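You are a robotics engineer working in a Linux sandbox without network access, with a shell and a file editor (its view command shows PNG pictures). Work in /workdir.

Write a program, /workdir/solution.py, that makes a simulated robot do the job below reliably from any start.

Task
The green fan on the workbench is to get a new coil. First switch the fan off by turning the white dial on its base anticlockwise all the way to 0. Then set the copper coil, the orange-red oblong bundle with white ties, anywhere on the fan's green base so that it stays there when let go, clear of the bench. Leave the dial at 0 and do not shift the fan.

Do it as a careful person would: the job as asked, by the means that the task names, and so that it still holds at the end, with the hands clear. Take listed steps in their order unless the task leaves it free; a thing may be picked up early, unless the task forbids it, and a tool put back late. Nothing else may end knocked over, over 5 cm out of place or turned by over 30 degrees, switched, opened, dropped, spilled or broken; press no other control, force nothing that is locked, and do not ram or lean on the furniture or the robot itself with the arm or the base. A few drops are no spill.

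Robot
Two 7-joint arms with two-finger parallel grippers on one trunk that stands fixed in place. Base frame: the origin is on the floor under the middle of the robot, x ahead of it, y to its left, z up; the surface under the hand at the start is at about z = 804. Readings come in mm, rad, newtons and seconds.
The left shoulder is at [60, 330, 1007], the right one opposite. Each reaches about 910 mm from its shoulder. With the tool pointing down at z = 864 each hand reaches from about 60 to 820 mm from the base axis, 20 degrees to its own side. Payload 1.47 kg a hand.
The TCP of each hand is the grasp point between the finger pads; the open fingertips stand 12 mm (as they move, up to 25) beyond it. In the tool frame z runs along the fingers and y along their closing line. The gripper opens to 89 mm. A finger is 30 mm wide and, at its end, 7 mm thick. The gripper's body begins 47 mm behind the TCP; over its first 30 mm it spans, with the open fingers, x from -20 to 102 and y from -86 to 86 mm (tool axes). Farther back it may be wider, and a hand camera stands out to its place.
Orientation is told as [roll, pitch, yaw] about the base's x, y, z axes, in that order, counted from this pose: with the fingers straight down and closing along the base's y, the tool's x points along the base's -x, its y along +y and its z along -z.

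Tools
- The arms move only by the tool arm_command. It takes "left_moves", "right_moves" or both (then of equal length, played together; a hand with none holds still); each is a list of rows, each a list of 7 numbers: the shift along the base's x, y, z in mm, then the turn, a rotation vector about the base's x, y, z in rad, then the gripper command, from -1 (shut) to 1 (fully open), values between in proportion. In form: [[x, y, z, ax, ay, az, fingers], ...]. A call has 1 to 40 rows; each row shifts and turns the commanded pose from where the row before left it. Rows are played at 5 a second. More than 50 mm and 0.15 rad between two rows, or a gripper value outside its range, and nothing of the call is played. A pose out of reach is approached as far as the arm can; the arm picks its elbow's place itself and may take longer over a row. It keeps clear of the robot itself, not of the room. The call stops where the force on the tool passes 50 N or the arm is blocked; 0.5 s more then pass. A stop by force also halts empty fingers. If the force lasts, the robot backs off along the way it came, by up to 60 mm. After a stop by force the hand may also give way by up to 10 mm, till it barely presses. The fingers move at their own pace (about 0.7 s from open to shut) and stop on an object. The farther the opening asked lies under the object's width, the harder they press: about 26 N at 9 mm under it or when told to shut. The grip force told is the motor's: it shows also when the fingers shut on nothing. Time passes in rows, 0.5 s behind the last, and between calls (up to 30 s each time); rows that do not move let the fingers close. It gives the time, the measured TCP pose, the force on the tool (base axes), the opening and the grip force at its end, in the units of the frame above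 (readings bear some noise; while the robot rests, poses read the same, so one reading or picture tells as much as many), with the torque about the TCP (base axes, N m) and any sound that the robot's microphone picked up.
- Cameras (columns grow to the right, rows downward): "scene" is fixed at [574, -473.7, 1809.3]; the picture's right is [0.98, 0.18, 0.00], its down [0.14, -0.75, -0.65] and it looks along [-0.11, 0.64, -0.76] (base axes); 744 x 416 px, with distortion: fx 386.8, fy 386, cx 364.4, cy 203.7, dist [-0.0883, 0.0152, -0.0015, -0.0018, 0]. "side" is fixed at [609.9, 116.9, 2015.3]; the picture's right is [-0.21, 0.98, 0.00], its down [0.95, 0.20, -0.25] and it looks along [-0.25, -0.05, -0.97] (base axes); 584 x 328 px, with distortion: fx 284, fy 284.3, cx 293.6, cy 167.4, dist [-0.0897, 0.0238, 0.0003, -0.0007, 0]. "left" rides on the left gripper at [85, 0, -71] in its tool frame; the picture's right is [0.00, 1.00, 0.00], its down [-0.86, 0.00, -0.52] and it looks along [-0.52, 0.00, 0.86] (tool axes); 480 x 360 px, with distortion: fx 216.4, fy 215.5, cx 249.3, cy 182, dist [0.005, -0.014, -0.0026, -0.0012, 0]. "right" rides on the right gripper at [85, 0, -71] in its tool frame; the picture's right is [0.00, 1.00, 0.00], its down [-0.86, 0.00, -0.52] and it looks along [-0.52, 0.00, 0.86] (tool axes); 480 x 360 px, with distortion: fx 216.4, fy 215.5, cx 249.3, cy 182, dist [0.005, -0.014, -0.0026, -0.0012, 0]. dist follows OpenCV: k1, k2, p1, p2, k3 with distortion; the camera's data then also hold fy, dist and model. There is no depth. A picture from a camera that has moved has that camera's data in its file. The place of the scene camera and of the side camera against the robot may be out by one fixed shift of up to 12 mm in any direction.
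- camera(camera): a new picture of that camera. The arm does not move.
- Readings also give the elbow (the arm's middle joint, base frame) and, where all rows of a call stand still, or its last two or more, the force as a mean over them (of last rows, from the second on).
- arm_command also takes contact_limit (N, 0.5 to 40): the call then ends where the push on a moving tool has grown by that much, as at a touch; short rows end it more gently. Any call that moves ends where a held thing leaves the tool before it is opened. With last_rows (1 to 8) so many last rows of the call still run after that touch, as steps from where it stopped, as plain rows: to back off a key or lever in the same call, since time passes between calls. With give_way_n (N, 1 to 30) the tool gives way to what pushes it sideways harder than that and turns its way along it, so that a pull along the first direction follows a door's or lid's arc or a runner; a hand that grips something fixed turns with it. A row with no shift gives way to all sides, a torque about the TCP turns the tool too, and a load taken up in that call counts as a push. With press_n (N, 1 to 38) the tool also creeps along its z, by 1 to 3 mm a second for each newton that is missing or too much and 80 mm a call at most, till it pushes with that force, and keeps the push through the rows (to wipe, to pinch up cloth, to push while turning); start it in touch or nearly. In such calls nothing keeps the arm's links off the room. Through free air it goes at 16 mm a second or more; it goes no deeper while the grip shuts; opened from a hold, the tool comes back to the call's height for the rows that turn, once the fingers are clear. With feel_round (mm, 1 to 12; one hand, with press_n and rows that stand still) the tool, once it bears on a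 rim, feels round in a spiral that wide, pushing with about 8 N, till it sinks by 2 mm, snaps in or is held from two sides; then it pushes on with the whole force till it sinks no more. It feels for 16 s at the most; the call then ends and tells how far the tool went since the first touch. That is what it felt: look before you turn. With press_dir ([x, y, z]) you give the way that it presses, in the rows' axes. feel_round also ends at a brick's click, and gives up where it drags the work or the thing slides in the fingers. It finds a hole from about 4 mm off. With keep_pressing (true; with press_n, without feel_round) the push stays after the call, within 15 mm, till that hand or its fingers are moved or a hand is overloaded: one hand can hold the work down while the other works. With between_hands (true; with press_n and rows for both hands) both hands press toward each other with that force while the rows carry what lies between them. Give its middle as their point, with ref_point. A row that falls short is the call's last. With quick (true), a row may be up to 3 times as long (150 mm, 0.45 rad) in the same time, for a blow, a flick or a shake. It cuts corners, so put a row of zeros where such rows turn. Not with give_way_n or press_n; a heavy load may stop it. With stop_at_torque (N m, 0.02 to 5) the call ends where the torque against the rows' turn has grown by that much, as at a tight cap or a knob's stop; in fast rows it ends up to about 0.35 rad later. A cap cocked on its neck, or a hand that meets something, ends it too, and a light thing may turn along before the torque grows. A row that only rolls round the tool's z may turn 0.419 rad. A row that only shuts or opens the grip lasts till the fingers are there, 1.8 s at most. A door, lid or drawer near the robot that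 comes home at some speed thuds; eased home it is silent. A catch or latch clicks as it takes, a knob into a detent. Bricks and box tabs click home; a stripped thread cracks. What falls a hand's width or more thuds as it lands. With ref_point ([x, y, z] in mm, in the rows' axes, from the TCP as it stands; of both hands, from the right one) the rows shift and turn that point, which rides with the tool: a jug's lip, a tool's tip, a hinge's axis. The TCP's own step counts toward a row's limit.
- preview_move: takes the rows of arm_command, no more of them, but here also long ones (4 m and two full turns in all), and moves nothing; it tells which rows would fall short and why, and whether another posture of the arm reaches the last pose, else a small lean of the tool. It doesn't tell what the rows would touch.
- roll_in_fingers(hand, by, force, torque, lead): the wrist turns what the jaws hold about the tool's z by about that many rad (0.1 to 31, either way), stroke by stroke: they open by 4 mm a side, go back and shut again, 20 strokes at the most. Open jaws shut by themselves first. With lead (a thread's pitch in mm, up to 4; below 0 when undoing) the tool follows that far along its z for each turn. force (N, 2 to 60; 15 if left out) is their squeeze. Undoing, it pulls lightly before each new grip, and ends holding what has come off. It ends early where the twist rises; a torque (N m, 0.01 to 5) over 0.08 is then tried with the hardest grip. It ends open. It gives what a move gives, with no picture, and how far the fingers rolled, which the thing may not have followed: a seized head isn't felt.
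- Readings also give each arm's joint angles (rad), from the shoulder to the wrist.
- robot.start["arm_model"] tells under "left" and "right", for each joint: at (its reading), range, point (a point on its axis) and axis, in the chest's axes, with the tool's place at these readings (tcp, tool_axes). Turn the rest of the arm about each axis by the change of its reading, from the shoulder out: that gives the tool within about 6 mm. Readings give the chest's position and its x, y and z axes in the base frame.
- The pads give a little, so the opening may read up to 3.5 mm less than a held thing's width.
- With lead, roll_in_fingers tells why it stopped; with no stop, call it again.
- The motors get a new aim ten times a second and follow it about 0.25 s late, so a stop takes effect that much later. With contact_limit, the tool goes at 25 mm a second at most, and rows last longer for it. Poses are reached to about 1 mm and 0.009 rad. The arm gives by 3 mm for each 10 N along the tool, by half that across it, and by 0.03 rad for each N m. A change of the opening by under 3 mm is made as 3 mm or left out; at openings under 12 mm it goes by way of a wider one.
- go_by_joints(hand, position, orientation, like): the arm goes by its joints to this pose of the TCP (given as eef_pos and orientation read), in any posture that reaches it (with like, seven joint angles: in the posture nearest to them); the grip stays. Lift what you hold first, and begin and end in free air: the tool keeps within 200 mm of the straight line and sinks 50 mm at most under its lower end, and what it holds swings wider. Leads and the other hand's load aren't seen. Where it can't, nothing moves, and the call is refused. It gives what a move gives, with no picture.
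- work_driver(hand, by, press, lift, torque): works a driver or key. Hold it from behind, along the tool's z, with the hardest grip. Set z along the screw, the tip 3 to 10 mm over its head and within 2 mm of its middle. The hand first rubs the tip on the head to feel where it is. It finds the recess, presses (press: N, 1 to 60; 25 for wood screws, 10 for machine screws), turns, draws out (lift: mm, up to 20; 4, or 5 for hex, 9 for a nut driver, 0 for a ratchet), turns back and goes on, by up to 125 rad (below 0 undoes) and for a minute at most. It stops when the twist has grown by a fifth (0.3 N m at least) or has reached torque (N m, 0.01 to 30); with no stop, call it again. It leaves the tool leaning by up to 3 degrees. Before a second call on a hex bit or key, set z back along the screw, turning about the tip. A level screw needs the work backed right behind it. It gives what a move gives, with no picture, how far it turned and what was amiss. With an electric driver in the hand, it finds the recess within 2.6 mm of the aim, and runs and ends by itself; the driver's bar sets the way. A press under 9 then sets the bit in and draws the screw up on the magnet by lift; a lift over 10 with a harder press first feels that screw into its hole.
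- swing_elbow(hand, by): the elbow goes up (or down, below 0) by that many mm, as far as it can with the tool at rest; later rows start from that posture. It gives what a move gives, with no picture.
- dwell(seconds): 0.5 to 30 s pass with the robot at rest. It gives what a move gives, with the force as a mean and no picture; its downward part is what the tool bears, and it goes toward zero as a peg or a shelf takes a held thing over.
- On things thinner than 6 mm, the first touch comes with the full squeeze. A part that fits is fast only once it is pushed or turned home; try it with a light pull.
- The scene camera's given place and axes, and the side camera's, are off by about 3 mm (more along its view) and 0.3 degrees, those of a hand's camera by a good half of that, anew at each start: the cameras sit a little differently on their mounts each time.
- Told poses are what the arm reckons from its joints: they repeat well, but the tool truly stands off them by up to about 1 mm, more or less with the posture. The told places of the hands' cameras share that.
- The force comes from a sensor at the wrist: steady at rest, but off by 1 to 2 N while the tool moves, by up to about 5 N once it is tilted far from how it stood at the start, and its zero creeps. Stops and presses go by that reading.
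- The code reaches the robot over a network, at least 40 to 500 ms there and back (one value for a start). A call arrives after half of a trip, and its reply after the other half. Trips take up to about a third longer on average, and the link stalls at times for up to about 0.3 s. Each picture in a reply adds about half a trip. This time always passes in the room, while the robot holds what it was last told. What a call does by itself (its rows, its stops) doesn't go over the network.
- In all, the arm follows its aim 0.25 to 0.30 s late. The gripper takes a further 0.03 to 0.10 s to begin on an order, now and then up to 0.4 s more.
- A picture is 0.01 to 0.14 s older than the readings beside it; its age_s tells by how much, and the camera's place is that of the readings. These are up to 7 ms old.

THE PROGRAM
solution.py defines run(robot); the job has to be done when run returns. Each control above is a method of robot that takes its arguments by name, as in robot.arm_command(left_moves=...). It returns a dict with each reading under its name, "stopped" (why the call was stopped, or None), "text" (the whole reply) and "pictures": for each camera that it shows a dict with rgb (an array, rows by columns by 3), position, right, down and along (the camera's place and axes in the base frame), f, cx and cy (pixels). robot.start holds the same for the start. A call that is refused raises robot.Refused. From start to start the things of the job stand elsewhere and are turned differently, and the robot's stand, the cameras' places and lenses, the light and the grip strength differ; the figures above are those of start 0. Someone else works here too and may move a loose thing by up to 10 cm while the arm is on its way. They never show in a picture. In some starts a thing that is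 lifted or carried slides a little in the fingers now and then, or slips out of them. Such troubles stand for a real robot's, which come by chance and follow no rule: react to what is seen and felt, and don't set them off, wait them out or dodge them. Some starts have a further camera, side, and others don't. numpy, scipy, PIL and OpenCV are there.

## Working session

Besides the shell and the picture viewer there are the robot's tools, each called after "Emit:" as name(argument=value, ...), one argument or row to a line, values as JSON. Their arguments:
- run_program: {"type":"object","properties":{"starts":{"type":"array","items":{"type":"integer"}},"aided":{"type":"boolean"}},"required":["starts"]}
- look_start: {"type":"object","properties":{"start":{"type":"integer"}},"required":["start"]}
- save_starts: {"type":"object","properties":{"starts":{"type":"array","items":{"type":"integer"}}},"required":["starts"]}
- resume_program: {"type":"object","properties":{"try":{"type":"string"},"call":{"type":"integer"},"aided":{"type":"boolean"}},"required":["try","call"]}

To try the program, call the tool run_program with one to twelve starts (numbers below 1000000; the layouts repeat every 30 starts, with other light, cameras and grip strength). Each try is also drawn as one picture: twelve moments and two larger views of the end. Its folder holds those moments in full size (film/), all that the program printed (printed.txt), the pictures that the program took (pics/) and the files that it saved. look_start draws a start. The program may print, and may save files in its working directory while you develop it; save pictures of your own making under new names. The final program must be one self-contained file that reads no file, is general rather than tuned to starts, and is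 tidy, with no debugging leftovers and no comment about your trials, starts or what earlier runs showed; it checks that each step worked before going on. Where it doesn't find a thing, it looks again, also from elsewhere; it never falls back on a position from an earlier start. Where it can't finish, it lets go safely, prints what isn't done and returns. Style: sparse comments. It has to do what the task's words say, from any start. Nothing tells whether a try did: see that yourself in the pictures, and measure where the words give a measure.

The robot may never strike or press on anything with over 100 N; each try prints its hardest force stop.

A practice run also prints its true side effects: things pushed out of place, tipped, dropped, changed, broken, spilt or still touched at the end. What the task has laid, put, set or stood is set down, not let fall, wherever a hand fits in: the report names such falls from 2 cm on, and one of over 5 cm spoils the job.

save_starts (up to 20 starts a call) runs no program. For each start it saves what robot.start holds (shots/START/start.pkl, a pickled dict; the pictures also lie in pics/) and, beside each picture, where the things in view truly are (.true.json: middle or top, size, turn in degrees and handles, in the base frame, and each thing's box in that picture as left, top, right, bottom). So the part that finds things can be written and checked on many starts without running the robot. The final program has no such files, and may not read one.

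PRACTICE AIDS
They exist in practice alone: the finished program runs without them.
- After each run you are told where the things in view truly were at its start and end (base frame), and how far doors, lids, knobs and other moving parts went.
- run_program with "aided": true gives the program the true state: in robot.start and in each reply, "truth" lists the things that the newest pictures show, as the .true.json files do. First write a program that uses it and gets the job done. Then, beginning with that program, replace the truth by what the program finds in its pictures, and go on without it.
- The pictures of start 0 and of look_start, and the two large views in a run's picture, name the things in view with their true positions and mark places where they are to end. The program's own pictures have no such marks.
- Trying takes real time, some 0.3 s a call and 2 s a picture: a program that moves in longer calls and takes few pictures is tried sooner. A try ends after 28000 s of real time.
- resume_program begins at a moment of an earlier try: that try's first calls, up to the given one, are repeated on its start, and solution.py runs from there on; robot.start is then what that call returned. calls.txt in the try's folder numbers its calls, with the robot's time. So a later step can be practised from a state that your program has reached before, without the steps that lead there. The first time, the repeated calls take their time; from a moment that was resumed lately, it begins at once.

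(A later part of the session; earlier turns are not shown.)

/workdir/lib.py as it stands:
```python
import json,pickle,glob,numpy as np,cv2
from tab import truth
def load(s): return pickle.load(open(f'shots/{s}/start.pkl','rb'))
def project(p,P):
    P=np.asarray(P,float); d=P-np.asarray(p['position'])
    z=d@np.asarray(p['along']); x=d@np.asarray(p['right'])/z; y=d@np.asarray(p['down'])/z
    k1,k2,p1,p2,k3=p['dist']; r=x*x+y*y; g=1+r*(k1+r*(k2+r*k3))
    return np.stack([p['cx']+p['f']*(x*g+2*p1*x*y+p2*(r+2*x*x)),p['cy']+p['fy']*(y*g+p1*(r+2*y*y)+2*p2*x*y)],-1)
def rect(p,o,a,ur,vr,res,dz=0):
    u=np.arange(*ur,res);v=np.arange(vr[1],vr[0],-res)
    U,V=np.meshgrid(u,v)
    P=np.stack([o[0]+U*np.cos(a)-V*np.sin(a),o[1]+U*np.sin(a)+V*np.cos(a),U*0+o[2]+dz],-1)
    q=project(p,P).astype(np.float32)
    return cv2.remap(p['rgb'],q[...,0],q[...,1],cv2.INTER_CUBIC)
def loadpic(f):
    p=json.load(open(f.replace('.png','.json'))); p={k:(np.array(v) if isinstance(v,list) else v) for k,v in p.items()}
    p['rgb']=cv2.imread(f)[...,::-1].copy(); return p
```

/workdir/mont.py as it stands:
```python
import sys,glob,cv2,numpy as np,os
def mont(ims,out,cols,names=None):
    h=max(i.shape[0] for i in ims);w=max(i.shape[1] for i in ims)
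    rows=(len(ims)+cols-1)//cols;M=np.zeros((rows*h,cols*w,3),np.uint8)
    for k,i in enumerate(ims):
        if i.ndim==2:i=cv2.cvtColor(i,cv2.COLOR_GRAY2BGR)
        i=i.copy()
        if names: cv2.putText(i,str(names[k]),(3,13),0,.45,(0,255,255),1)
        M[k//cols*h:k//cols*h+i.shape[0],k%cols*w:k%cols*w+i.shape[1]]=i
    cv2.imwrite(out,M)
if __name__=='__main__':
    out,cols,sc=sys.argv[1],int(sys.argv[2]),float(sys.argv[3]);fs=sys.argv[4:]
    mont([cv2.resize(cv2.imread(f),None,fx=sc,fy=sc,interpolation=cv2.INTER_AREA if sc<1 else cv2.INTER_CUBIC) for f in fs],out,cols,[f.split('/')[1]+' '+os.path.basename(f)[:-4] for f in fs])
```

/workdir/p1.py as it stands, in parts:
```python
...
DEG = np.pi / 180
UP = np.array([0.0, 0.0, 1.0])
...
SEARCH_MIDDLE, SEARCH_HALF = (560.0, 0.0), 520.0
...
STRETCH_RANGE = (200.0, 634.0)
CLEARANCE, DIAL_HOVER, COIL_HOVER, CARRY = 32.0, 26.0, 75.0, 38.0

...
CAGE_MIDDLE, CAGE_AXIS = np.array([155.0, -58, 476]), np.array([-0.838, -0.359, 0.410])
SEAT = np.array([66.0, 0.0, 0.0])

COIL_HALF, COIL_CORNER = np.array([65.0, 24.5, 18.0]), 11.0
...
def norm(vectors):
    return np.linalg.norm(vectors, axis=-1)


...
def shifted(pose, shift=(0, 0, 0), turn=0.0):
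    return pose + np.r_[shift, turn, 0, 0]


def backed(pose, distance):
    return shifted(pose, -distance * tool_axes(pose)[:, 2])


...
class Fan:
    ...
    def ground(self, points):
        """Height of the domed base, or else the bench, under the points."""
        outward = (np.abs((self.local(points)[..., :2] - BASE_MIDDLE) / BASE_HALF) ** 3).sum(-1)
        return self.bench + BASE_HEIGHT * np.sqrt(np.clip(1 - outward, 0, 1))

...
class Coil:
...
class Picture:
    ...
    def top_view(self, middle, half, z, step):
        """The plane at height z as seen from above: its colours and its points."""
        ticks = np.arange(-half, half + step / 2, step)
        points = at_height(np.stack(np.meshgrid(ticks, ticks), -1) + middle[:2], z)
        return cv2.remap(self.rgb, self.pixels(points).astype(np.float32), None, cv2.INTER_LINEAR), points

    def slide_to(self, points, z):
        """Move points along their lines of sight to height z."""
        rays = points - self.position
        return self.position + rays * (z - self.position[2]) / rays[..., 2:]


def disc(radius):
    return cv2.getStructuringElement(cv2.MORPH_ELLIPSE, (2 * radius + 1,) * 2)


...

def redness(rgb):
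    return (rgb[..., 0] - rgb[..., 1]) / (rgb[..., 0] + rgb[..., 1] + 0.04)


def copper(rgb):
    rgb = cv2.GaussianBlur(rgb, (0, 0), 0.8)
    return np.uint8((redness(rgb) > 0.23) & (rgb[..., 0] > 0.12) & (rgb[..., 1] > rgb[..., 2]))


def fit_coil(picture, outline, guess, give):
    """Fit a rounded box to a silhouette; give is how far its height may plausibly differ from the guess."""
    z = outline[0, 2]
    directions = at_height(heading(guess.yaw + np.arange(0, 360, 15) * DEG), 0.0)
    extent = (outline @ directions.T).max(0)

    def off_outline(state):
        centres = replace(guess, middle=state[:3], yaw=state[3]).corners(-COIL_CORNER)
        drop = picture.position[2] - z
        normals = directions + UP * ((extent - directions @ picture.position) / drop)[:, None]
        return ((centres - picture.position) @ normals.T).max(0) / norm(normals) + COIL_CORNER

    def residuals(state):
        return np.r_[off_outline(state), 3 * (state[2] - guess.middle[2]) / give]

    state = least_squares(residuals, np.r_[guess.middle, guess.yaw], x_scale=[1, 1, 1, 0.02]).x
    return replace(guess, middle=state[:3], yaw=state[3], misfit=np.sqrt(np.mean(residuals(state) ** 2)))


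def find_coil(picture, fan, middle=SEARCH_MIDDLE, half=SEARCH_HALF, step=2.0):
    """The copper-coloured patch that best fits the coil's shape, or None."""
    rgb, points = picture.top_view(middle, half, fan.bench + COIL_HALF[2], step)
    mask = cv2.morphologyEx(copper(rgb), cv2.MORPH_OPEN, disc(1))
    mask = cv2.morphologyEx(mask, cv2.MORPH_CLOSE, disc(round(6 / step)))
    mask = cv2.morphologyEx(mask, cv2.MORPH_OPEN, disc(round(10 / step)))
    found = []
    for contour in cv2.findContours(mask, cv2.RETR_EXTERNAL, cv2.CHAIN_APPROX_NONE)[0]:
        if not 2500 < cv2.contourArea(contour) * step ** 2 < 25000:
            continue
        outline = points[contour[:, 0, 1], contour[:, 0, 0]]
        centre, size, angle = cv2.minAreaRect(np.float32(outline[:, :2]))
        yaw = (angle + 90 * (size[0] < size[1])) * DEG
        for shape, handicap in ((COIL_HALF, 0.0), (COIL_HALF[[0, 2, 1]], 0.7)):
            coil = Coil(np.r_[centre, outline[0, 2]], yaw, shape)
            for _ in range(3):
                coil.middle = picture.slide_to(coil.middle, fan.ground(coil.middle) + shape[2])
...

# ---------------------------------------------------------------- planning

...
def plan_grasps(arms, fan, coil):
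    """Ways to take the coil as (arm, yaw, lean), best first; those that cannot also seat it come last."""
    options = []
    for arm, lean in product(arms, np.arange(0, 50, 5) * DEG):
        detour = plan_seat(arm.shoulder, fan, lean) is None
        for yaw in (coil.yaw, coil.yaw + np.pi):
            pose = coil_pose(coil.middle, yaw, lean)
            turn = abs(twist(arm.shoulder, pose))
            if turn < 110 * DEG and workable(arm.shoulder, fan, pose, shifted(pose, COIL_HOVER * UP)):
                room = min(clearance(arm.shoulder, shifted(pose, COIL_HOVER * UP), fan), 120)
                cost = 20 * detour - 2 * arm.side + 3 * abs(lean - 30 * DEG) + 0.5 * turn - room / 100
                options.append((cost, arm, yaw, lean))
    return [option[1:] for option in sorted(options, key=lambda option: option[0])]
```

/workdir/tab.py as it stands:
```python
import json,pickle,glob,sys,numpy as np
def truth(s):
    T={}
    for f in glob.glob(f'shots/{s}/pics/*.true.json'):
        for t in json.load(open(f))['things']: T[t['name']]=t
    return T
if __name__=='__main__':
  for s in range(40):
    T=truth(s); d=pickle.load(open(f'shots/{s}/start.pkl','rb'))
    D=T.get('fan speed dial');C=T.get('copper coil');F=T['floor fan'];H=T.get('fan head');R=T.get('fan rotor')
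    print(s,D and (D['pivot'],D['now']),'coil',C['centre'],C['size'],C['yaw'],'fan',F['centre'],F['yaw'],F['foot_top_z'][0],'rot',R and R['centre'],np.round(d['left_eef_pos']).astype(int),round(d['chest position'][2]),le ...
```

Emit:
run_program(
  starts=[34,23,51],
  aided=true,
)

```text
start 34: the program ran to its end; ended at 110 s after 48 calls; force stops 0; side effects: none; picture: runs/008_start34/film.png
truly, at the start (base frame, mm): fan speed dial middle [776.0, -72.0, 867.0], turned to 80.0 degrees (shut 0.0, open 120.0); copper coil middle [459.0, -162.0, 818.0], turned 115.0 degrees; floor fan middle [828.0, -26.0, 1000.0], turned 107.0 degrees
truly, at the end (base frame, mm): fan speed dial middle [776.0, -72.0, 867.0], turned to 0.0 degrees (shut 0.0, open 120.0); copper coil middle [824.0, -26.0, 876.0], turned 65.0 degrees; floor fan middle [828.0, -26.0, 1000.0], turned 107.0 degrees
truly, parts that move: fan speed dial turns from 0 (shut) to 120 (open) degrees: 80 at the start, 0 to 80.1 on the way, 0 at the end; left bench drawer slides from 0 (shut) to 320 (open) mm: 0 at the start, 0 to 0 on the way, 0 at the end; fan head turns from 0 (shut) to -24 (open) degrees: -0.2 at the start, -0.2 to -0.2 on the way, -0.2 at the end; fan rotor turns from 0 (shut) to 360 (open) degrees: 312120 at the start, 312120 to 312120 on the way, 312120 at the end
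The dial is at 0.
The coil lies on the fan's base.

start 23: the program ran to its end; ended at 145 s after 82 calls; force stops 0; side effects: none; picture: runs/008_start23/film.png
truly, at the start (base frame, mm): fan speed dial middle [418.0, 139.0, 876.0], turned to 80.0 degrees (shut 0.0, open 120.0); copper coil middle [364.0, -141.0, 827.0], turned 167.0 degrees; floor fan middle [482.0, 167.0, 1009.0], turned 89.0 degrees; fan rotor middle [582.0, 155.0, 1344.0], turned to 45308.4 degrees (shut 0.0, open 360.0); fan head middle [629.0, 210.0, 1312.0], turned to -0.2 degrees (shut 0.0, open -24.0)
truly, at the end (base frame, mm): fan speed dial middle [418.0, 139.0, 876.0], turned to 0.0 degrees (shut 0.0, open 120.0); copper coil middle [476.0, 171.0, 885.0], turned -134.0 degrees; floor fan middle [482.0, 167.0, 1009.0], turned 89.0 degrees; fan rotor middle [582.0, 155.0, 1344.0], turned to 288698.2 degrees (shut 0.0, open 360.0); fan head middle [629.0, 210.0, 1312.0], turned to -0.2 degrees (shut 0.0, open -24.0)
truly, parts that move: fan speed dial turns from 0 (shut) to 120 (open) degrees: 80 at the start, 0 to 80 on the way, 0 at the end; fan rotor turns from 0 (shut) to 360 (open) degrees: 45308.4 at the start, 45308.4 to 288698 on the way, 288698 at the end; fan head turns from 0 (shut) to -24 (open) degrees: -0.2 at the start, -0.2 to -0.2 on the way, -0.2 at the end; left bench drawer slides from 0 (shut) to 320 (open) mm: 0 at the start, 0 to 0 on the way, 0 at the end; middle bench drawer slides from 0 (shut) to 320 (open) mm: 0 at the start, 0 to 0 on the way, 0 at the end
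Setback: stopped in row 8 (left hand): the held thing left the tool; the commanded pose is now the measured one
Setback: stopped in row 8 (left hand): the held thing left the tool; the commanded pose is now the measured one
The dial is at 0.
The coil lies on the fan's base.

start 51: the program ran to its end; ended at 108 s after 60 calls; force stops 0; side effects: none; picture: runs/008_start51/film.png
truly, at the start (base frame, mm): fan speed dial middle [750.0, 6.0, 860.0], turned to 80.0 degrees (shut 0.0, open 120.0); copper coil middle [408.0, 0.0, 811.0], turned -71.0 degrees; floor fan middle [802.0, 52.0, 993.0], turned 106.0 degrees
truly, at the end (base frame, mm): fan speed dial middle [750.0, 6.0, 860.0], turned to 0.0 degrees (shut 0.0, open 120.0); copper coil middle [798.0, 54.0, 869.0], turned -116.0 degrees; floor fan middle [802.0, 52.0, 993.0], turned 106.0 degrees
truly, parts that move: fan speed dial turns from 0 (shut) to 120 (open) degrees: 80 at the start, 0 to 80.1 on the way, 0 at the end; left bench drawer slides from 0 (shut) to 320 (open) mm: 0 at the start, 0 to 0 on the way, 0 at the end; fan head turns from 0 (shut) to -24 (open) degrees: -0.2 at the start, -0.2 to -0.2 on the way, -0.2 at the end
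Setback: the coil is not between the fingers
The dial is at 0.
The coil lies on the fan's base.
```

```bash
cd /workdir; cat > show.py <<'E'
import pickle,sys,numpy as np
np.set_printoptions(suppress=True,precision=1,linewidth=200)
L=pickle.load(open(f'runs/{sys.argv[1]}/log.pkl','rb'));a,b=int(sys.argv[2]),int(sys.argv[3])
def c(v): return ','.join(f'{x:g}' for x in v)
for i,e in enumerate(L):
    if not a<=i<=b: continue
    o=e['out'];w=[x for x in e['where'] if x not in('play','run','<listcomp>','travel','look')][:2]
    T={t['name']:t for t in o.get('truth',[])};C=T.get('copper coil');D=T.get('fan speed dial')
    s=f"{i} {'<'.join(w)}"
    h='left' if 'left_moves' in e['kw'] or e['kw'].get('hand')=='left' else 'right'
    if 'clock' in o: s+=f" {h[0]} t{o['clock']} n{len(e['kw'].get(h+'_moves',[]))} p{c(np.round(o[h+'_eef_pos']))} F{c(o[h+'_wrist_force'])} Tz{o[h+'_wrist_torque'][2]} w{o[h+'_width']}/{o[h+'_grip_force']:.0f}"
    if 'switch_off' in e['where']:
        if D: s+=f" dial {D['now']}"
    elif C: s+=f" coil {c(C['centre'])} y{C['yaw']:g} t{C['tilt']}"
    print(s,o.get('heard',''),(o['stopped'] or '')[11:55])
E
python3 show.py 008_start23 12 50; echo; python3 show.py 008_start51 14 20; python3 show.py 008_start51 31 42;echo; python3 show.py 008_start34 14 20
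```

```text
12 measure_fan<centre_on_dial dial 80.0  
13 move<switch_off l t19.3 n1 p413,137,927 F0.1,0,-0.1 Tz0.0 w88.8/0 dial 80.0  
14 grip<switch_off l t21.3 n2 p412,137,927 F-0.1,0,0 Tz0.0 w19.6/0 dial 80.0  
15 move<switch_off l t22.4 n1 p414,136,923 F-0.2,0.1,0.3 Tz0.0 w19.6/0 dial 80.0  
16 feel<switch_off l t27.3 n30 p417,138,903 F-0.3,0.2,0.7 Tz0.0 w19.6/0 dial 80.0  row 20 (left hand): the force on the tool ch
17 move<switch_off l t28.5 n1 p416,138,905 F-0.1,-0.1,0 Tz0.0 w19.6/0 dial 80.0  
18 grip<switch_off l t30.0 n2 p416,138,905 F-0.1,-0.1,0.1 Tz0.0 w12.4/0 dial 80.0  
19 feel<switch_off l t36.3 n27 p416,139,905 F0.3,0.2,-0.1 Tz0.0 w12.4/0 dial 0.0 click, click 
20 feel<switch_off l t41.1 n40 p415,138,905 F-0.5,0.6,0.2 Tz-0.07 w13.6/2 dial -0.0  row 19 (left hand): the torque grew by the a
21 grip<switch_off l t42.6 n2 p415,138,905 F0.1,0.1,0.1 Tz0.0 w21.6/0 dial -0.0  
22 move<switch_off l t44.0 n2 p411,136,935 F0.1,0.1,0.2 Tz0.0 w21.6/0 dial -0.0  
23 grip<switch_off l t46.1 n2 p411,136,935 F0,0,0.2 Tz0.0 w88.8/0 dial -0.0  
24 measure_fan<switch_off dial -0.0  
25 move<overlook_fan l t50.5 n14 p315,145,994 F0.2,0.1,-0.1 Tz0.0 w88.8/0 dial -0.0  
26 search<take_coil coil 364,-141,827 y167 t0  
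27 search<take_coil coil 364,-141,827 y167 t0  
28 search<take_coil coil 364,-141,827 y167 t0  
29 search<take_coil coil 364,-141,827 y167 t0  
30 can_move<hover_over coil 364,-141,827 y167 t0  
31 move<hover_over l t57.5 n16 p369,-133,909 F-0.4,0.2,-0.1 Tz0.02 w88.8/0 coil 364,-141,827 y167 t0  
32 measure_coil<take_coil coil 364,-141,827 y167 t0  
33 grip<take_coil l t59.6 n2 p369,-132,909 F-0.4,0.1,0.3 Tz0.03 w70.8/0 coil 364,-141,827 y167 t0  
34 feel<take_coil l t64.4 n19 p370,-132,833 F-0.9,0.3,0.8 Tz0.05 w70.8/0 coil 364,-141,827 y167 t0  
35 measure_coil<take_coil coil 364,-141,827 y167 t0  
36 grip<take_coil l t67.2 n2 p370,-132,837 F-2.4,2.2,8 Tz-0.02 w48.1/28 coil 368,-142,827 y168 t0  
37 move<take_coil l t69.0 n4 p369,-132,862 F-0.5,-0.1,-2.9 Tz0.03 w48.1/28 coil 367,-142,853 y168 t0  
38 move<lay_coil l t71.3 n23 p393,-60,907 F-0.5,-0.2,0.1 Tz0.04 w0.0/20 coil 387,-91,827 y176 t0  row 8 (left hand): the held thing left the t
39 grip<let_go l t72.8 n2 p393,-60,907 F-0.5,-0.4,0.2 Tz0.03 w9.9/0 coil 387,-91,827 y176 t0  
40 feel<let_go l t74.8 n5 p393,-35,956 F-0.3,-0.1,0.4 Tz0.02 w9.9/0 coil 387,-91,827 y176 t0  
41 grip<let_go l t76.7 n2 p393,-35,956 F-0.4,-0.1,0.3 Tz0.02 w88.8/0 coil 387,-91,827 y176 t0  
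42 search<take_coil coil 387,-91,827 y176 t0  
43 search<take_coil coil 387,-91,827 y176 t0  
44 search<take_coil coil 387,-91,827 y176 t0  
45 search<take_coil coil 387,-91,827 y176 t0  
46 can_move<hover_over coil 387,-91,827 y176 t0  
47 move<hover_over l t81.0 n2 p391,-81,912 F-0.4,-0.2,0.2 Tz0.03 w88.8/0 coil 387,-91,827 y176 t0  
48 measure_coil<take_coil coil 387,-91,827 y176 t0  
49 can_move<hover_over coil 387,-91,827 y176 t0  
50 move<hover_over l t83.4 n2 p392,-83,911 F-0.2,-0.3,0.5 Tz0.02 w88.8/0 coil 387,-91,827 y176 t0  

14 grip<switch_off l t20.1 n2 p738,9,908 F-0.3,0.2,0.4 Tz-0.01 w20.1/0 dial 80.0  
15 move<switch_off l t21.1 n1 p740,9,904 F-0.5,0.2,0.4 Tz0.0 w20.1/0 dial 80.0  
16 feel<switch_off l t25.4 n30 p745,7,887 F-0.5,0.4,0.8 Tz0.0 w20.1/0 dial 80.1  row 18 (left hand): the force on the tool ch
17 move<switch_off l t27.2 n1 p744,8,891 F-0.2,0.3,0 Tz-0.01 w20.1/0 dial 80.1  
18 grip<switch_off l t29.4 n2 p744,8,890 F-0.3,0.3,0.1 Tz0.0 w13.3/0 dial 80.1  
19 feel<switch_off l t35.5 n27 p743,8,890 F-0.3,0.2,0.1 Tz0.0 w13.3/0 dial 0.0 click, click 
20 feel<switch_off l t40.4 n39 p743,8,890 F0.3,0.6,0.2 Tz-0.4 w13.6/15 dial -0.0  row 21 (left hand): the torque grew by the a
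31 move<hover_over l t58.3 n32 p404,4,891 F-1.8,0,0.4 Tz-0.03 w88.7/0 coil 408,0,811 y-71 t0  
32 measure_coil<take_coil coil 408,0,811 y-71 t0  
33 grip<take_coil l t60.2 n2 p404,4,892 F-1.9,-0.2,0.4 Tz-0.02 w70.7/0 coil 408,0,811 y-71 t0  
34 feel<take_coil l t63.3 n19 p404,3,853 F-1.9,0.2,1.5 Tz-0.03 w71.1/1 coil 444,42,811 y-72 t0  row 12 (left hand): the force on the tool ch
35 measure_coil<take_coil coil 444,42,811 y-72 t0  
36 grip<let_go l t64.8 n2 p404,3,853 F-1.6,0.4,1.6 Tz-0.05 w71.1/1 coil 444,42,811 y-72 t0  
37 feel<let_go l t66.5 n5 p377,-6,900 F-2,-0.1,0.3 Tz-0.03 w70.7/0 coil 444,42,811 y-72 t0  
38 grip<let_go l t67.9 n2 p377,-6,900 F-2,-0.1,0.3 Tz-0.03 w88.7/0 coil 444,42,811 y-72 t0  
39 search<take_coil coil 444,42,811 y-72 t0  
40 search<take_coil coil 444,42,811 y-72 t0  
41 search<take_coil coil 444,42,811 y-72 t0  
42 search<take_coil coil 444,42,811 y-72 t0  

14 grip<switch_off r t24.4 n2 p766,-75,921 F0.1,-0.1,-0.1 Tz-0.01 w20.1/0 dial 80.0  
15 move<switch_off r t25.7 n1 p767,-76,916 F0,0.2,0 Tz-0.02 w20.1/0 dial 80.0  
16 feel<switch_off r t31.3 n30 p774,-74,894 F-0.6,-0.2,0.7 Tz0.0 w20.1/0 dial 80.1  row 23 (right hand): the force on the tool c
17 move<switch_off r t32.5 n1 p771,-74,897 F-0.1,-0.1,-0.1 Tz-0.01 w20.1/0 dial 80.1  
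18 grip<switch_off r t34.1 n2 p772,-74,896 F-0.1,-0.1,0 Tz-0.01 w12.9/0 dial 80.1  
19 feel<switch_off r t40.3 n26 p771,-74,898 F-0.3,-0.6,0.2 Tz-0.03 w12.9/0 dial 0.0 click, click 
20 feel<switch_off r t45.2 n40 p771,-74,897 F-0.3,-0.2,0.5 Tz-0.1 w13.5/3 dial -0.0  row 18 (right hand): the torque grew by the 
```

View /workdir/runs/008_start23/film.png

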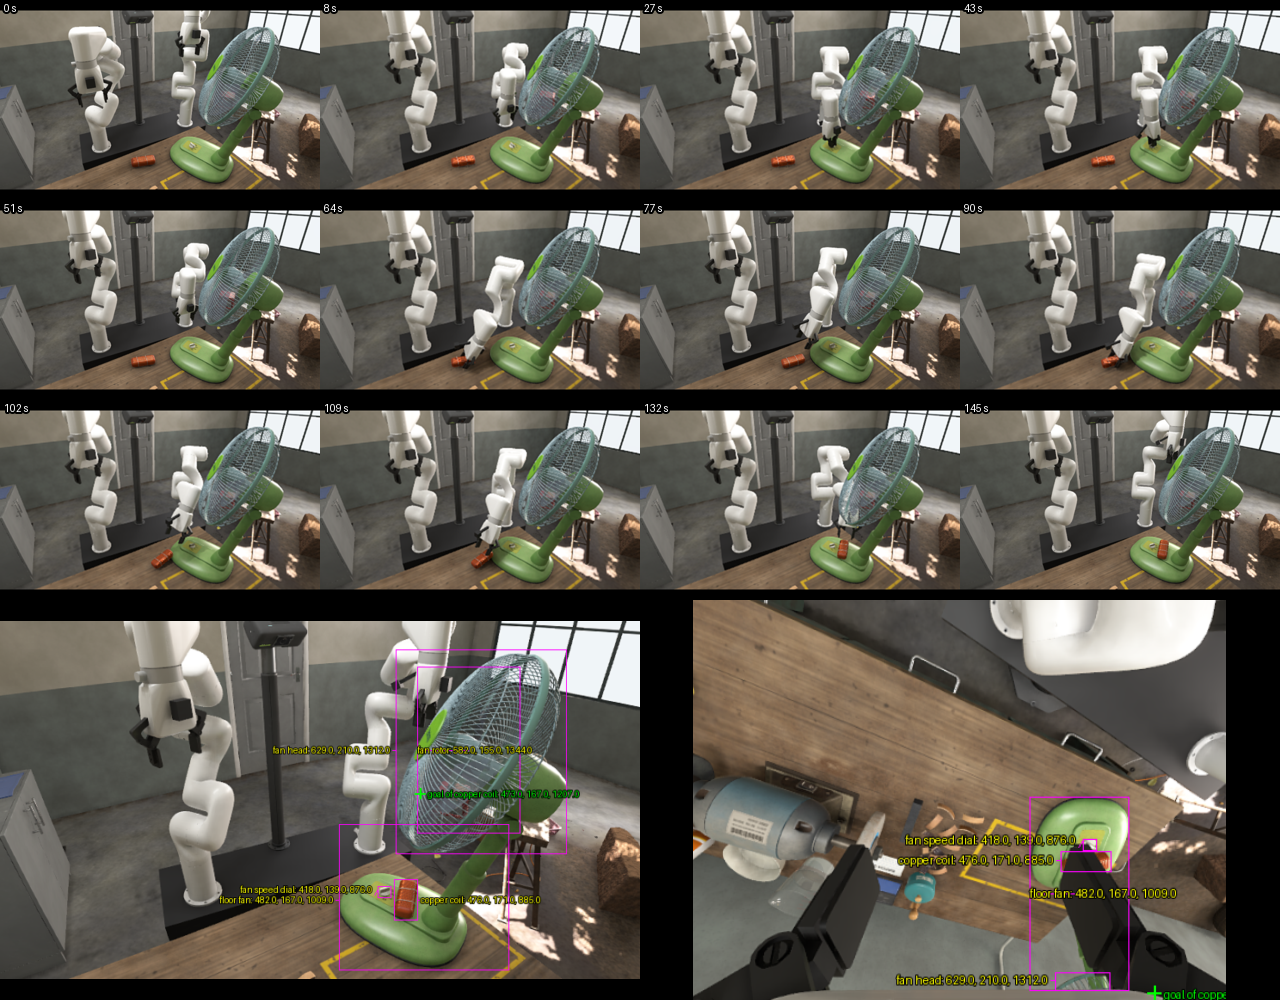

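```bash
cd /workdir; python3 show.py 008_start23 53 82 | grep -v -e search -e can_move -e measure_
cat > runpics.py <<'E'
import pickle,glob,os
from lib import loadpic
def runpics(r):
    L=pickle.load(open(f'{r}/log.pkl','rb'));fs=[f for f in sorted(glob.glob(f'{r}/pics/*.png')) if not os.path.basename(f).startswith('000')]
    cs=[(i,e) for i,e in enumerate(L) if e['fn']=='camera']
    return [(i,e,f) for (i,e),f in zip(cs,fs[-len(cs):])]
E
cat > t3.py <<'E'
from p1 import *
from runpics import *
from mont import mont
np.set_printoptions(suppress=True,precision=1,linewidth=170)
ims=[];n=[]
for r in sorted(glob.glob('runs/008*')):
    for i,e,f in runpics(r):
        if 'measure_coil' not in e['where']: continue
        fan=Fan(np.array(e['fan'][0]),e['fan'][1]);p=Picture(loadpic(f));c=find_coil(p,fan,step=1.)
        T={t['name']:t for t in e['out']['truth']}
        print(r,i,'fan',fan.origin-T['fan speed dial']['pivot']+2*UP,c and np.r_[c.middle-T['copper coil']['centre'],c.misfit,c.half[2]])
        im=cv2.imread(f);cv2.drawContours(im,cv2.findContours(copper(p.rgb),1,1)[0],-1,(255,255,0),1);ims.append(cv2.resize(im,None,fx=.75,fy=.75,interpolation=cv2.INTER_AREA));n.append(f'{r[5:]} {i}')
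mont(ims[:15],'v/a.png',5,n)
E
python3 t3.py
```

```text
53 feel<take_coil l t90.2 n19 p391,-82,836 F-0.6,-0.1,0.3 Tz0.04 w70.8/0 coil 387,-91,827 y176 t0  
55 grip<take_coil l t92.6 n2 p391,-83,837 F-2,-0.2,3.5 Tz0.04 w48.1/27 coil 392,-92,827 y-179 t0  
56 move<take_coil l t94.3 n4 p392,-83,868 F0.5,-0.2,0.3 Tz0.05 w48.1/20 coil 393,-91,827 y-177 t0  
57 move<lay_coil l t96.7 n21 p416,-5,931 F-0.4,0,0.4 Tz0.01 w0.0/22 coil 406,-44,842 y-168 t14  row 8 (left hand): the held thing left the t
58 grip<let_go l t98.2 n2 p416,-5,930 F-0.4,0.1,0.3 Tz0.02 w9.9/0 coil 406,-44,842 y-168 t14  
59 feel<let_go l t100.1 n5 p410,20,979 F-0.5,0.1,0.1 Tz0.04 w9.9/0 coil 406,-44,842 y-168 t14  
60 grip<let_go l t102.0 n2 p409,20,979 F-0.4,0.3,0 Tz0.02 w88.3/0 coil 406,-44,842 y-168 t14  
66 move<hover_over l t106.7 n4 p404,-40,917 F0.2,0.1,0.1 Tz0.01 w88.3/0 coil 406,-44,842 y-168 t14  
68 grip<take_coil l t108.8 n2 p404,-40,917 F-0.4,0,0 Tz0.02 w70.4/0 coil 406,-44,842 y-168 t14  
69 feel<take_coil l t113.6 n19 p405,-40,841 F-0.2,0.5,1.7 Tz0.01 w70.4/0 coil 406,-44,842 y-168 t14  
71 grip<take_coil l t116.3 n2 p404,-40,841 F0.8,-1.8,2.3 Tz-0.06 w48.8/28 coil 406,-45,842 y-164 t13  
72 move<take_coil l t118.0 n4 p404,-39,870 F-0.5,0.2,-3 Tz0.02 w48.3/27 coil 406,-45,871 y-164 t13  
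73 move<lay_coil l t123.3 n22 p474,172,934 F-0.4,-0.1,-2.9 Tz0.02 w48.1/26 coil 478,168,933 y-134 t12  
74 feel<lay_coil l t127.9 n21 p474,174,897 F-0.3,0.3,-2.7 Tz0.0 w48.1/25 coil 478,170,896 y-133 t10  row 18 (left hand): the force on the tool ch
75 grip<lay_coil l t129.4 n2 p475,173,898 F-0.2,-0.1,0.1 Tz0.01 w61.6/0 coil 476,171,885 y-134 t0  
76 move<lay_coil l t131.5 n6 p449,198,958 F0,-0.1,0.2 Tz0.01 w61.6/0 coil 476,171,885 y-134 t0  
77 grip<lay_coil l t133.3 n2 p449,198,958 F-0.1,0,0 Tz0.0 w88.3/0 coil 476,171,885 y-134 t0  
78 move<inspect l t134.6 n2 p408,191,980 F-0.2,-0.2,0.4 Tz0.02 w88.3/0 coil 476,171,885 y-134 t0  
81 move<overlook_fan l t141.7 n24 p315,145,995 F0.4,-0.4,0.3 Tz0.02 w88.3/0 coil 476,171,885 y-134 t0  
82 move<use l t145.0 n12 p269,330,1316 F0.6,0,-0.2 Tz0.01 w88.3/0 coil 476,171,885 y-134 t0  
runs/008_start23 32 fan [ 1.4  0.3 -2.7] [ 1.1 -0.7 -3.7  0.7 18. ]
runs/008_start23 35 fan [ 1.4  0.3 -2.7] [ -0.7  -5.2 -10.9   1.9  18. ]
runs/008_start23 48 fan [ 1.4  0.3 -2.7] [ 4.9  1.1 -3.6  2.9 24.5]
runs/008_start23 51 fan [ 1.4  0.3 -2.7] [  5.2   3.2 -10.7   3.8  18. ]
runs/008_start23 54 fan [ 1.4  0.3 -2.7] [ -0.1  -4.9 -10.3   2.   18. ]
runs/008_start23 67 fan [ 1.4  0.3 -2.7] [ 0.4  1.1 -4.6  1.2 18. ]
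runs/008_start23 70 fan [ 1.4  0.3 -2.7] [  1.5  -5.  -21.3   2.7  18. ]
runs/008_start23 79 fan [ 1.4  0.3 -2.7] [ 3.4 -0.9 -8.6  0.7 18. ]
runs/008_start34 33 fan [ 0.9  0.3 -2.1] [-0.4  1.8 -1.5  0.6 18. ]
runs/008_start34 36 fan [ 0.9  0.3 -2.1] [ 4.5  3.7 -7.5  1.7 18. ]
runs/008_start34 45 fan [ 0.9  0.3 -2.1] [ 3.8  1.7 -4.4  0.8 18. ]
runs/008_start51 32 fan [ 0.4 -0.8 -7.4] [-0.2  2.8 -6.1  0.6 18. ]
runs/008_start51 35 fan [ 0.4 -0.8 -7.4] [ 2.5  2.9 -7.7  1.3 18. ]
runs/008_start51 45 fan [ 0.4 -0.8 -7.4] [-0.4  3.2 -6.2  0.7 18. ]
runs/008_start51 48 fan [ 0.4 -0.8 -7.4] [  6.5   4.6 -18.6   2.9  18. ]
runs/008_start51 57 fan [ 0.4 -0.8 -7.4] [  3.1   0.2 -12.6   0.9  18. ]
```

View /workdir/v/a.png

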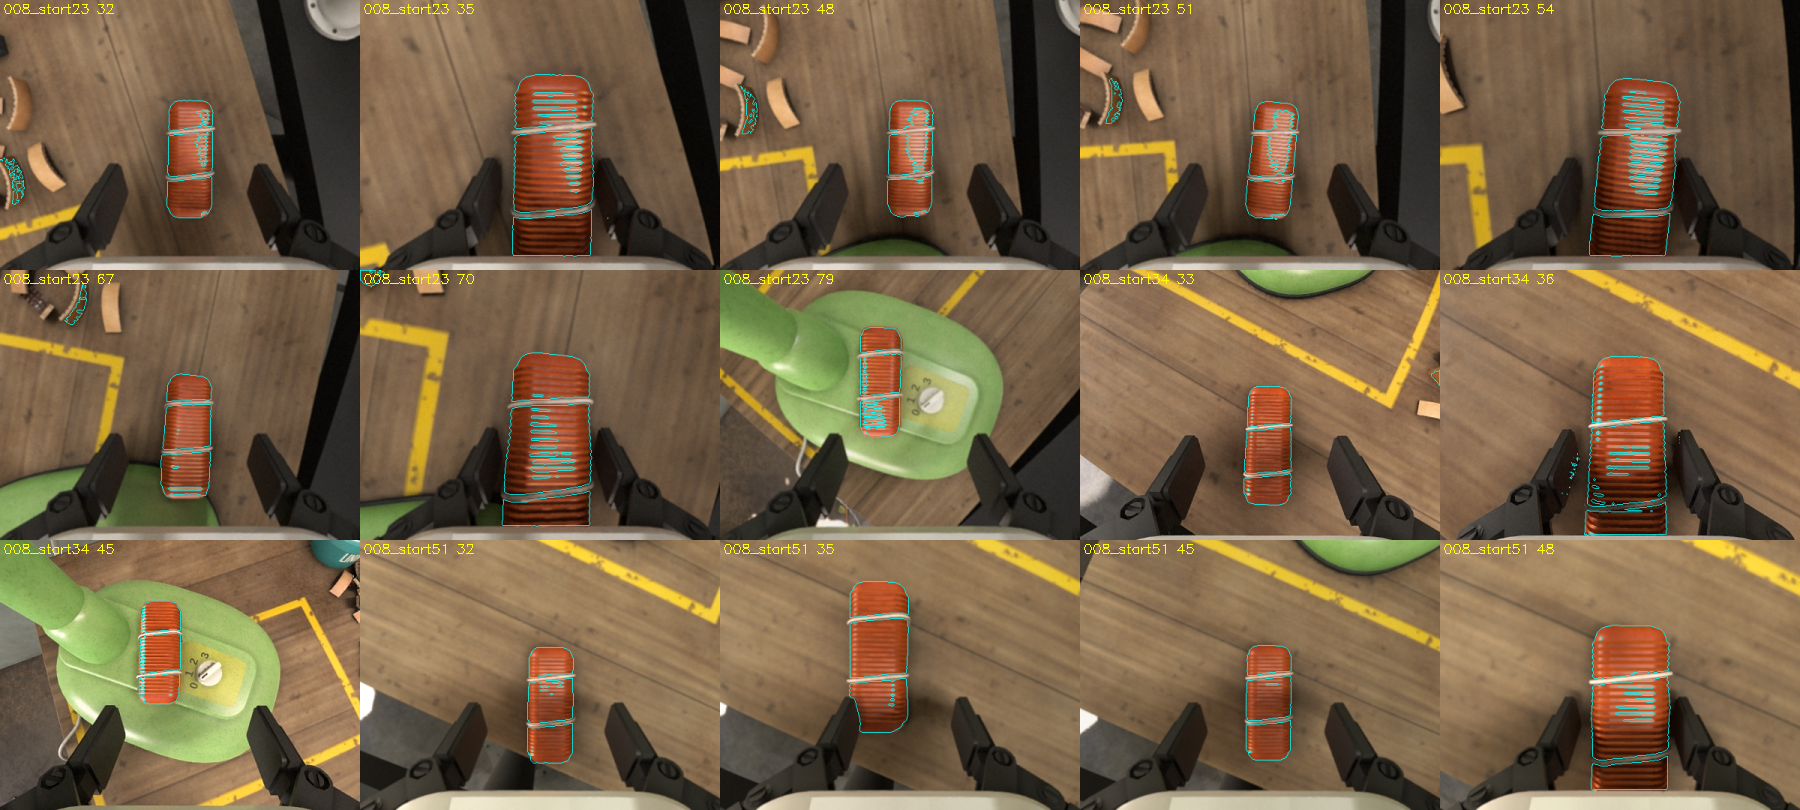

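```bash
cd /workdir; python3 - <<'E'
s=open('p1.py').read()
a=s.index('def redness');b=s.index('# ---------------------------------------------------------------- planning')
s=s[:a]+'''def copper(rgb):
    red, green, blue = cv2.split(cv2.GaussianBlur(rgb, (0, 0), 1.0))
    return np.uint8((red - 2 * green + blue > 0.075 * (red + green) + 0.012) & (red > 1.36 * green)
                    & (green - blue > 0.08 * (red - blue)))


def fit_coil(picture, outline, guess):
    """Fit a rounded box so that the lines of sight through the outline just graze it."""
    rays = np.stack([picture.slide_to(outline, guess.middle[2] + z) for z in np.arange(-45, 46, 3.0)])

    def posed(state):
        return replace(guess, middle=state[:3], yaw=state[3], pitch=state[4])

    def off_surface(state):
        out = np.abs((rays - state[:3]) @ posed(state).axes) - guess.half + COIL_CORNER
        gaps = (norm(np.maximum(out, 0)) + np.minimum(out.max(-1), 0) - COIL_CORNER).min(0)
        return np.r_[gaps, np.repeat([(state[2] - guess.middle[2]) / 25, state[4] / 0.8], 4)]

    state = least_squares(off_surface, np.r_[guess.middle, guess.yaw, 0.0], loss="soft_l1", max_nfev=30,
                          x_scale=[1, 1, 3, 0.02, 0.1]).x
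    return replace(posed(state), misfit=np.sqrt(np.mean(off_surface(state) ** 2)))


def find_coil(picture, fan, middle=SEARCH_MIDDLE, half=SEARCH_HALF, step=2.0, held_at=None):
    """The copper-coloured patch that best fits the coil's shape, lying or held at a height, or None."""
    rgb, points = picture.top_view(middle, half, held_at or fan.bench + COIL_HALF[2], step)
    mask = cv2.morphologyEx(cv2.medianBlur(copper(rgb), 5), cv2.MORPH_CLOSE, disc(round(8 / step)))
    cv2.drawContours(mask, cv2.findContours(mask, cv2.RETR_EXTERNAL, cv2.CHAIN_APPROX_NONE)[0], -1, 1, -1)
    mask = cv2.morphologyEx(mask, cv2.MORPH_OPEN, disc(round(6 / step)))
    rows, columns = picture.rgb.shape[:2]
    found = []
    for contour in cv2.findContours(mask, cv2.RETR_EXTERNAL, cv2.CHAIN_APPROX_NONE)[0]:
        if not 3500 < cv2.contourArea(contour) * step ** 2 < 25000:
            continue
        outline = points[contour[:, 0, 1], contour[:, 0, 0]][::max(1, len(contour) // 80)]
        centre, size, angle = cv2.minAreaRect(np.float32(outline[:, :2]))
        pixels = picture.pixels(outline)
        uncut = np.all((pixels > 4) & (pixels < [columns - 5, rows - 32]), -1)
        if uncut.mean() < 0.6:
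            continue
        for shape, handicap in ((COIL_HALF, 0.0), (COIL_HALF[[0, 2, 1]], 0.5)):
            coil = Coil(np.r_[centre, outline[0, 2]], (angle + 90 * (size[0] < size[1])) * DEG, shape)
            for _ in range(0 if held_at else 3):
                coil.middle = picture.slide_to(coil.middle, fan.ground(coil.middle) + shape[2])
            coil = fit_coil(picture, outline[uncut], coil)
            found.append((coil.misfit + handicap, coil))
    coil = min(found, key=lambda entry: entry[0])[1] if found else None
    return coil if coil and coil.misfit < 5.5 else None


'''+s[b:]
s=s.replace("SEAT = np.array([66.0","SEAT = np.array([68.0").replace("shifted(pose, COIL_HOVER * UP)","backed(pose, COIL_HOVER)").replace("26.0, 75.0, 38.0","26.0, 80.0, 36.0")
open('p1.py','w').write(s)
E
sed -i 's/c=find_coil(p,fan,step=1.)/c=find_coil(p,fan,p.position,260,1.)/; s/c.misfit,c.half\[2\]\])$/c.misfit,c.half[2],c.pitch\/DEG])/' t3.py; python3 t3.py | cut -c10- | sed 's/fan \[[^]]*\]//'; sed -i '/^tf=Fan/,$d' t1.py;  python3 t1.py | tail -n +7 | grep -v True
```

```text
start23 32  [ 0.7 -1.3 -0.1  0.6 18.  -0.7]
start23 35  [ 0.3 -1.3  1.3  1.1 18.  -4.3]
start23 48  [ 0.5 -1.2  0.2  0.6 18.  -0.5]
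start23 51  [ 0.7 -1.3  0.3  0.7 18.  -1. ]
start23 54  [ 0.2 -0.3  2.4  1.6 18.  -2.4]
start23 67  [  0.6  -1.8  -1.6   0.7  18.  -10. ]
start23 70  [  0.3  -1.1  -0.5   0.6  18.  -11.1]
start23 79  [  3.    0.4 -10.5   1.   18.    4.9]
start34 33  [-0.3  1.9  2.4  0.7 18.  -0.1]
start34 36  [-1.2  0.3  8.9  2.1 18.   6.6]
start34 45  [ 3.8  2.6 -8.7  0.7 18.   6.4]
start51 32  [ 0.5  3.  -3.5  0.7 18.   0.6]
start51 35  [-1.   2.1 -4.8  1.3 18.  -6.9]
start51 45  [ 0.1  3.5 -2.6  0.6 18.  -1. ]
start51 48  [-0.5  2.1 -0.6  1.5 18.   2.2]
start51 57  [  2.8   1.6 -15.9   1.3  18.    3.6]
coil 9 side [ 4.4  5.6 37.9  0.3  1.3 18. ]
15 [-8.7 -2.4 12.4  1.1]
coil 15 side [-6.   4.6 29.2  0.6  1.4 18. ]
17 [-6.1 -2.  14.9  0.1]
coil 17 left [-11.9  10.1  29.6   3.2   0.9  18. ]
21 [-7.9 -5.2 13.5  0.1]
coil 21 left [-6.1  0.5 25.6 -3.8  0.7 18. ]
coil 21 side [ 2.2 -3.3 39.8  0.3  1.8 18. ]
coil 22 right [-8.2 -1.  26.3 -4.   0.9 18. ]
coil 22 side [ 7.4 11.7 38.1  0.1  1.  18. ]
coil 23 left [-11.7  14.1  28.9   2.    1.   18. ]
coil 23 side [ 6.8 -3.1 26.1  0.8  1.  18. ]
24 [-11.9  -4.5  13.6   1.1]
coil 27 left [-11.2  11.4  28.   -4.7   1.4  18. ]
coil 29 right [-6.8 -2.2 36.8  0.7  1.1 18. ]
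coil 29 left [-6.2 12.1 32.6 -2.   1.8 18. ]
coil 29 side [ 8.4 -1.8 28.8 -2.7  1.4 18. ]
coil 30 right [-12.    0.3  30.9  -2.    0.9  18. ]
coil 30 side [ 4.7  8.6 40.6 -0.5  1.1 18. ]
33 [-5.1 -4.2 12.5  1.1]
coil 35 scene [ 15.8 -18.   29.    4.6   1.   18. ]
coil 37 side [ 6.6  1.8 25.3  0.3  1.1 18. ]
coil 41 left [-6.3 10.3 28.5  5.4  1.1 18. ]
coil 41 side [-3.5  0.7 36.6  0.3  1.1 18. ]
coil 42 side [ 1.9 -1.4 36.8 -0.5  1.4 18. ]
coil 43 side [-4.5  2.5 32.4  1.3  1.  18. ]
coil 46 scene [12.7  9.8 26.9  1.1  0.9 18. ]
coil 46 right [-13.8   1.3  42.6  -0.6   1.   18. ]
coil 46 left [-16.   19.   32.2  -2.6   1.2  18. ]
coil 46 side [ 2.4 12.6 32.9 -0.8  1.1 18. ]
coil 47 scene [  2.6 -15.2  29.1   2.2   0.8  18. ]
coil 48 side [ 4.6  1.1 34.3 -0.1  1.  18. ]
coil 49 left [-10.4  12.8  35.    0.1   0.9  18. ]
coil 53 side [ 3.5  5.6 31.1 -0.2  1.  18. ]
coil 55 scene [ 17.9 -14.2  27.8   3.5   1.2  18. ]
57 [-9.  -5.4 13.5  2.1]
coil 58 left [-7.1 15.5 28.8 -1.   0.9 18. ]
coil 59 side [ 9.6  5.4 36.   0.   2.1 18. ]
coil 64 right [-9.3 -3.1 29.  -1.7  0.8 18. ]
coil 64 left [-9.2  7.8 26.6 -6.5  1.7 18. ]
coil 64 side [ 7.6 11.5 36.6  0.4  2.  18. ]
coil 66 left [-13.7   5.   25.9  -3.8   1.6  18. ]
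coil 66 side [ 0.8 -5.7 33.7  0.6  1.5 18. ]
coil 73 left [-7.8 13.5 33.8 -1.6  1.4 18. ]
coil 81 right [-10.8 -10.   31.8   0.4   0.9  18. ]
coil 84 side [10.3 -6.6 36.4  0.   1.7 18. ]
coil 86 left [-9.9 13.5 32.1 -1.3  1.3 18. ]
coil 86 side [ 6.   8.4 29.5  2.4  1.7 18. ]
coil 91 side [12.6  3.9 26.5  0.1  1.6 18. ]
coil 102 side [-3.2 11.9 35.9  0.2  1.3 18. ]
coil 103 right [-8.1 -3.9 25.2  0.4  0.9 18. ]
coil 111 scene [ 7.7 -6.1 33.2 -1.   1.2 18. ]
coil 111 side [16.1  3.5 31.1 -0.6  2.1 18. ]
coil 113 scene [ 9.1 -3.5 25.5  3.3  0.8 18. ]
coil 113 side [ 8.6 11.2 38.2  0.1  1.  18. ]
coil 116 right [-9.2  1.7 25.7  1.   1.2 18. ]
coil 116 left [-13.3  18.   33.5  -1.4   1.1  18. ]
coil 116 side [ 8.6 -3.9 25.4  0.2  1.1 18. ]
coil 121 scene [ 2.7 -8.  31.6  0.8  1.6 18. ]
coil 121 side [-2.7  7.  27.7 -1.5  1.  18. ]
coil 124 right [-11.4  -1.   29.6  -1.2   0.8  18. ]
coil 124 side [ 9.9 -6.8 40.1 -0.3  1.9 18. ]
coil 127 scene [  9.1 -17.7  28.4   1.3   1.3  18. ]
coil 127 side [-5.2  1.7 36.7  1.2  1.4 18. ]
coil 133 left [-7.7 15.6 28.3 -3.9  0.9 18. ]
coil 135 right [-26.5  -5.7  48.8   0.6   2.2  24.5]
coil 135 side [ 3.4  5.6 35.5  0.1  1.8 18. ]
coil 141 right [-12.4  -7.8  37.4  -0.7   0.9  18. ]
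coil 141 side [ 1.1 -1.9 38.9  1.3  3.5 18. ]
coil 154 right [-11.8  -2.1  40.8  -0.5   1.4  18. ]
coil 171 scene [ 0.8 -8.8 27.1  1.1  1.2 18. ]
coil 171 right [-10.4 -10.4  27.5   0.5   0.8  18. ]
coil 171 left [-13.    6.1  28.2  -3.4   0.9  18. ]
coil 171 side [-1.6  5.  36.9  0.1  1.4 18. ]
coil 184 side [ 6.2 -2.9 36.7 -0.3  1.5 18. ]
coil 201 right [ -7.  -10.5  29.4   1.9   0.8  18. ]
coil 201 side [ 4.7 -7.  38.4 -0.   1.3 18. ]
coil 204 side [ -5.1 -17.4 -29.   -0.1   1.3  18. ]
coil 214 side [ 5.4  5.7 37.   3.4  5.2 18. ]
coil 244 side [ 7.3  1.6 33.4 -0.7  1.3 18. ]
[-1.3 -1.7  4.3  0.4] [4.  2.8 5.1 1.7] [11.9  8.1 14.9  4.1] 0.559056978225708
scene 100 [ 0.6 -2.3  6.2  0.9  1.1 18. ] [ 7.9  8.  11.   2.9  0.4  0. ] [18.4 18.8 34.  10.1  3.6 18. ]
right 100 [-3.6 -2.7  8.8 -0.2  1.  18.2] [ 5.2  4.  14.3  1.5  0.3  1.1] [26.5 13.6 48.8  4.2  2.4 24.5]
left 99 [-5.5  3.6 10.6 -0.4  1.1 18. ] [ 4.6  6.4 12.3  2.5  0.3  0. ] [19.5 19.  35.   6.5  2.1 18. ]
side 100 [ 1.6  0.6 15.6  0.1  1.4 18. ] [ 6.1  6.1 16.8  1.1  0.7  0. ] [16.1 17.4 40.6  3.5  5.2 18. ]
left none 1 [22.] [0.] [22]
```

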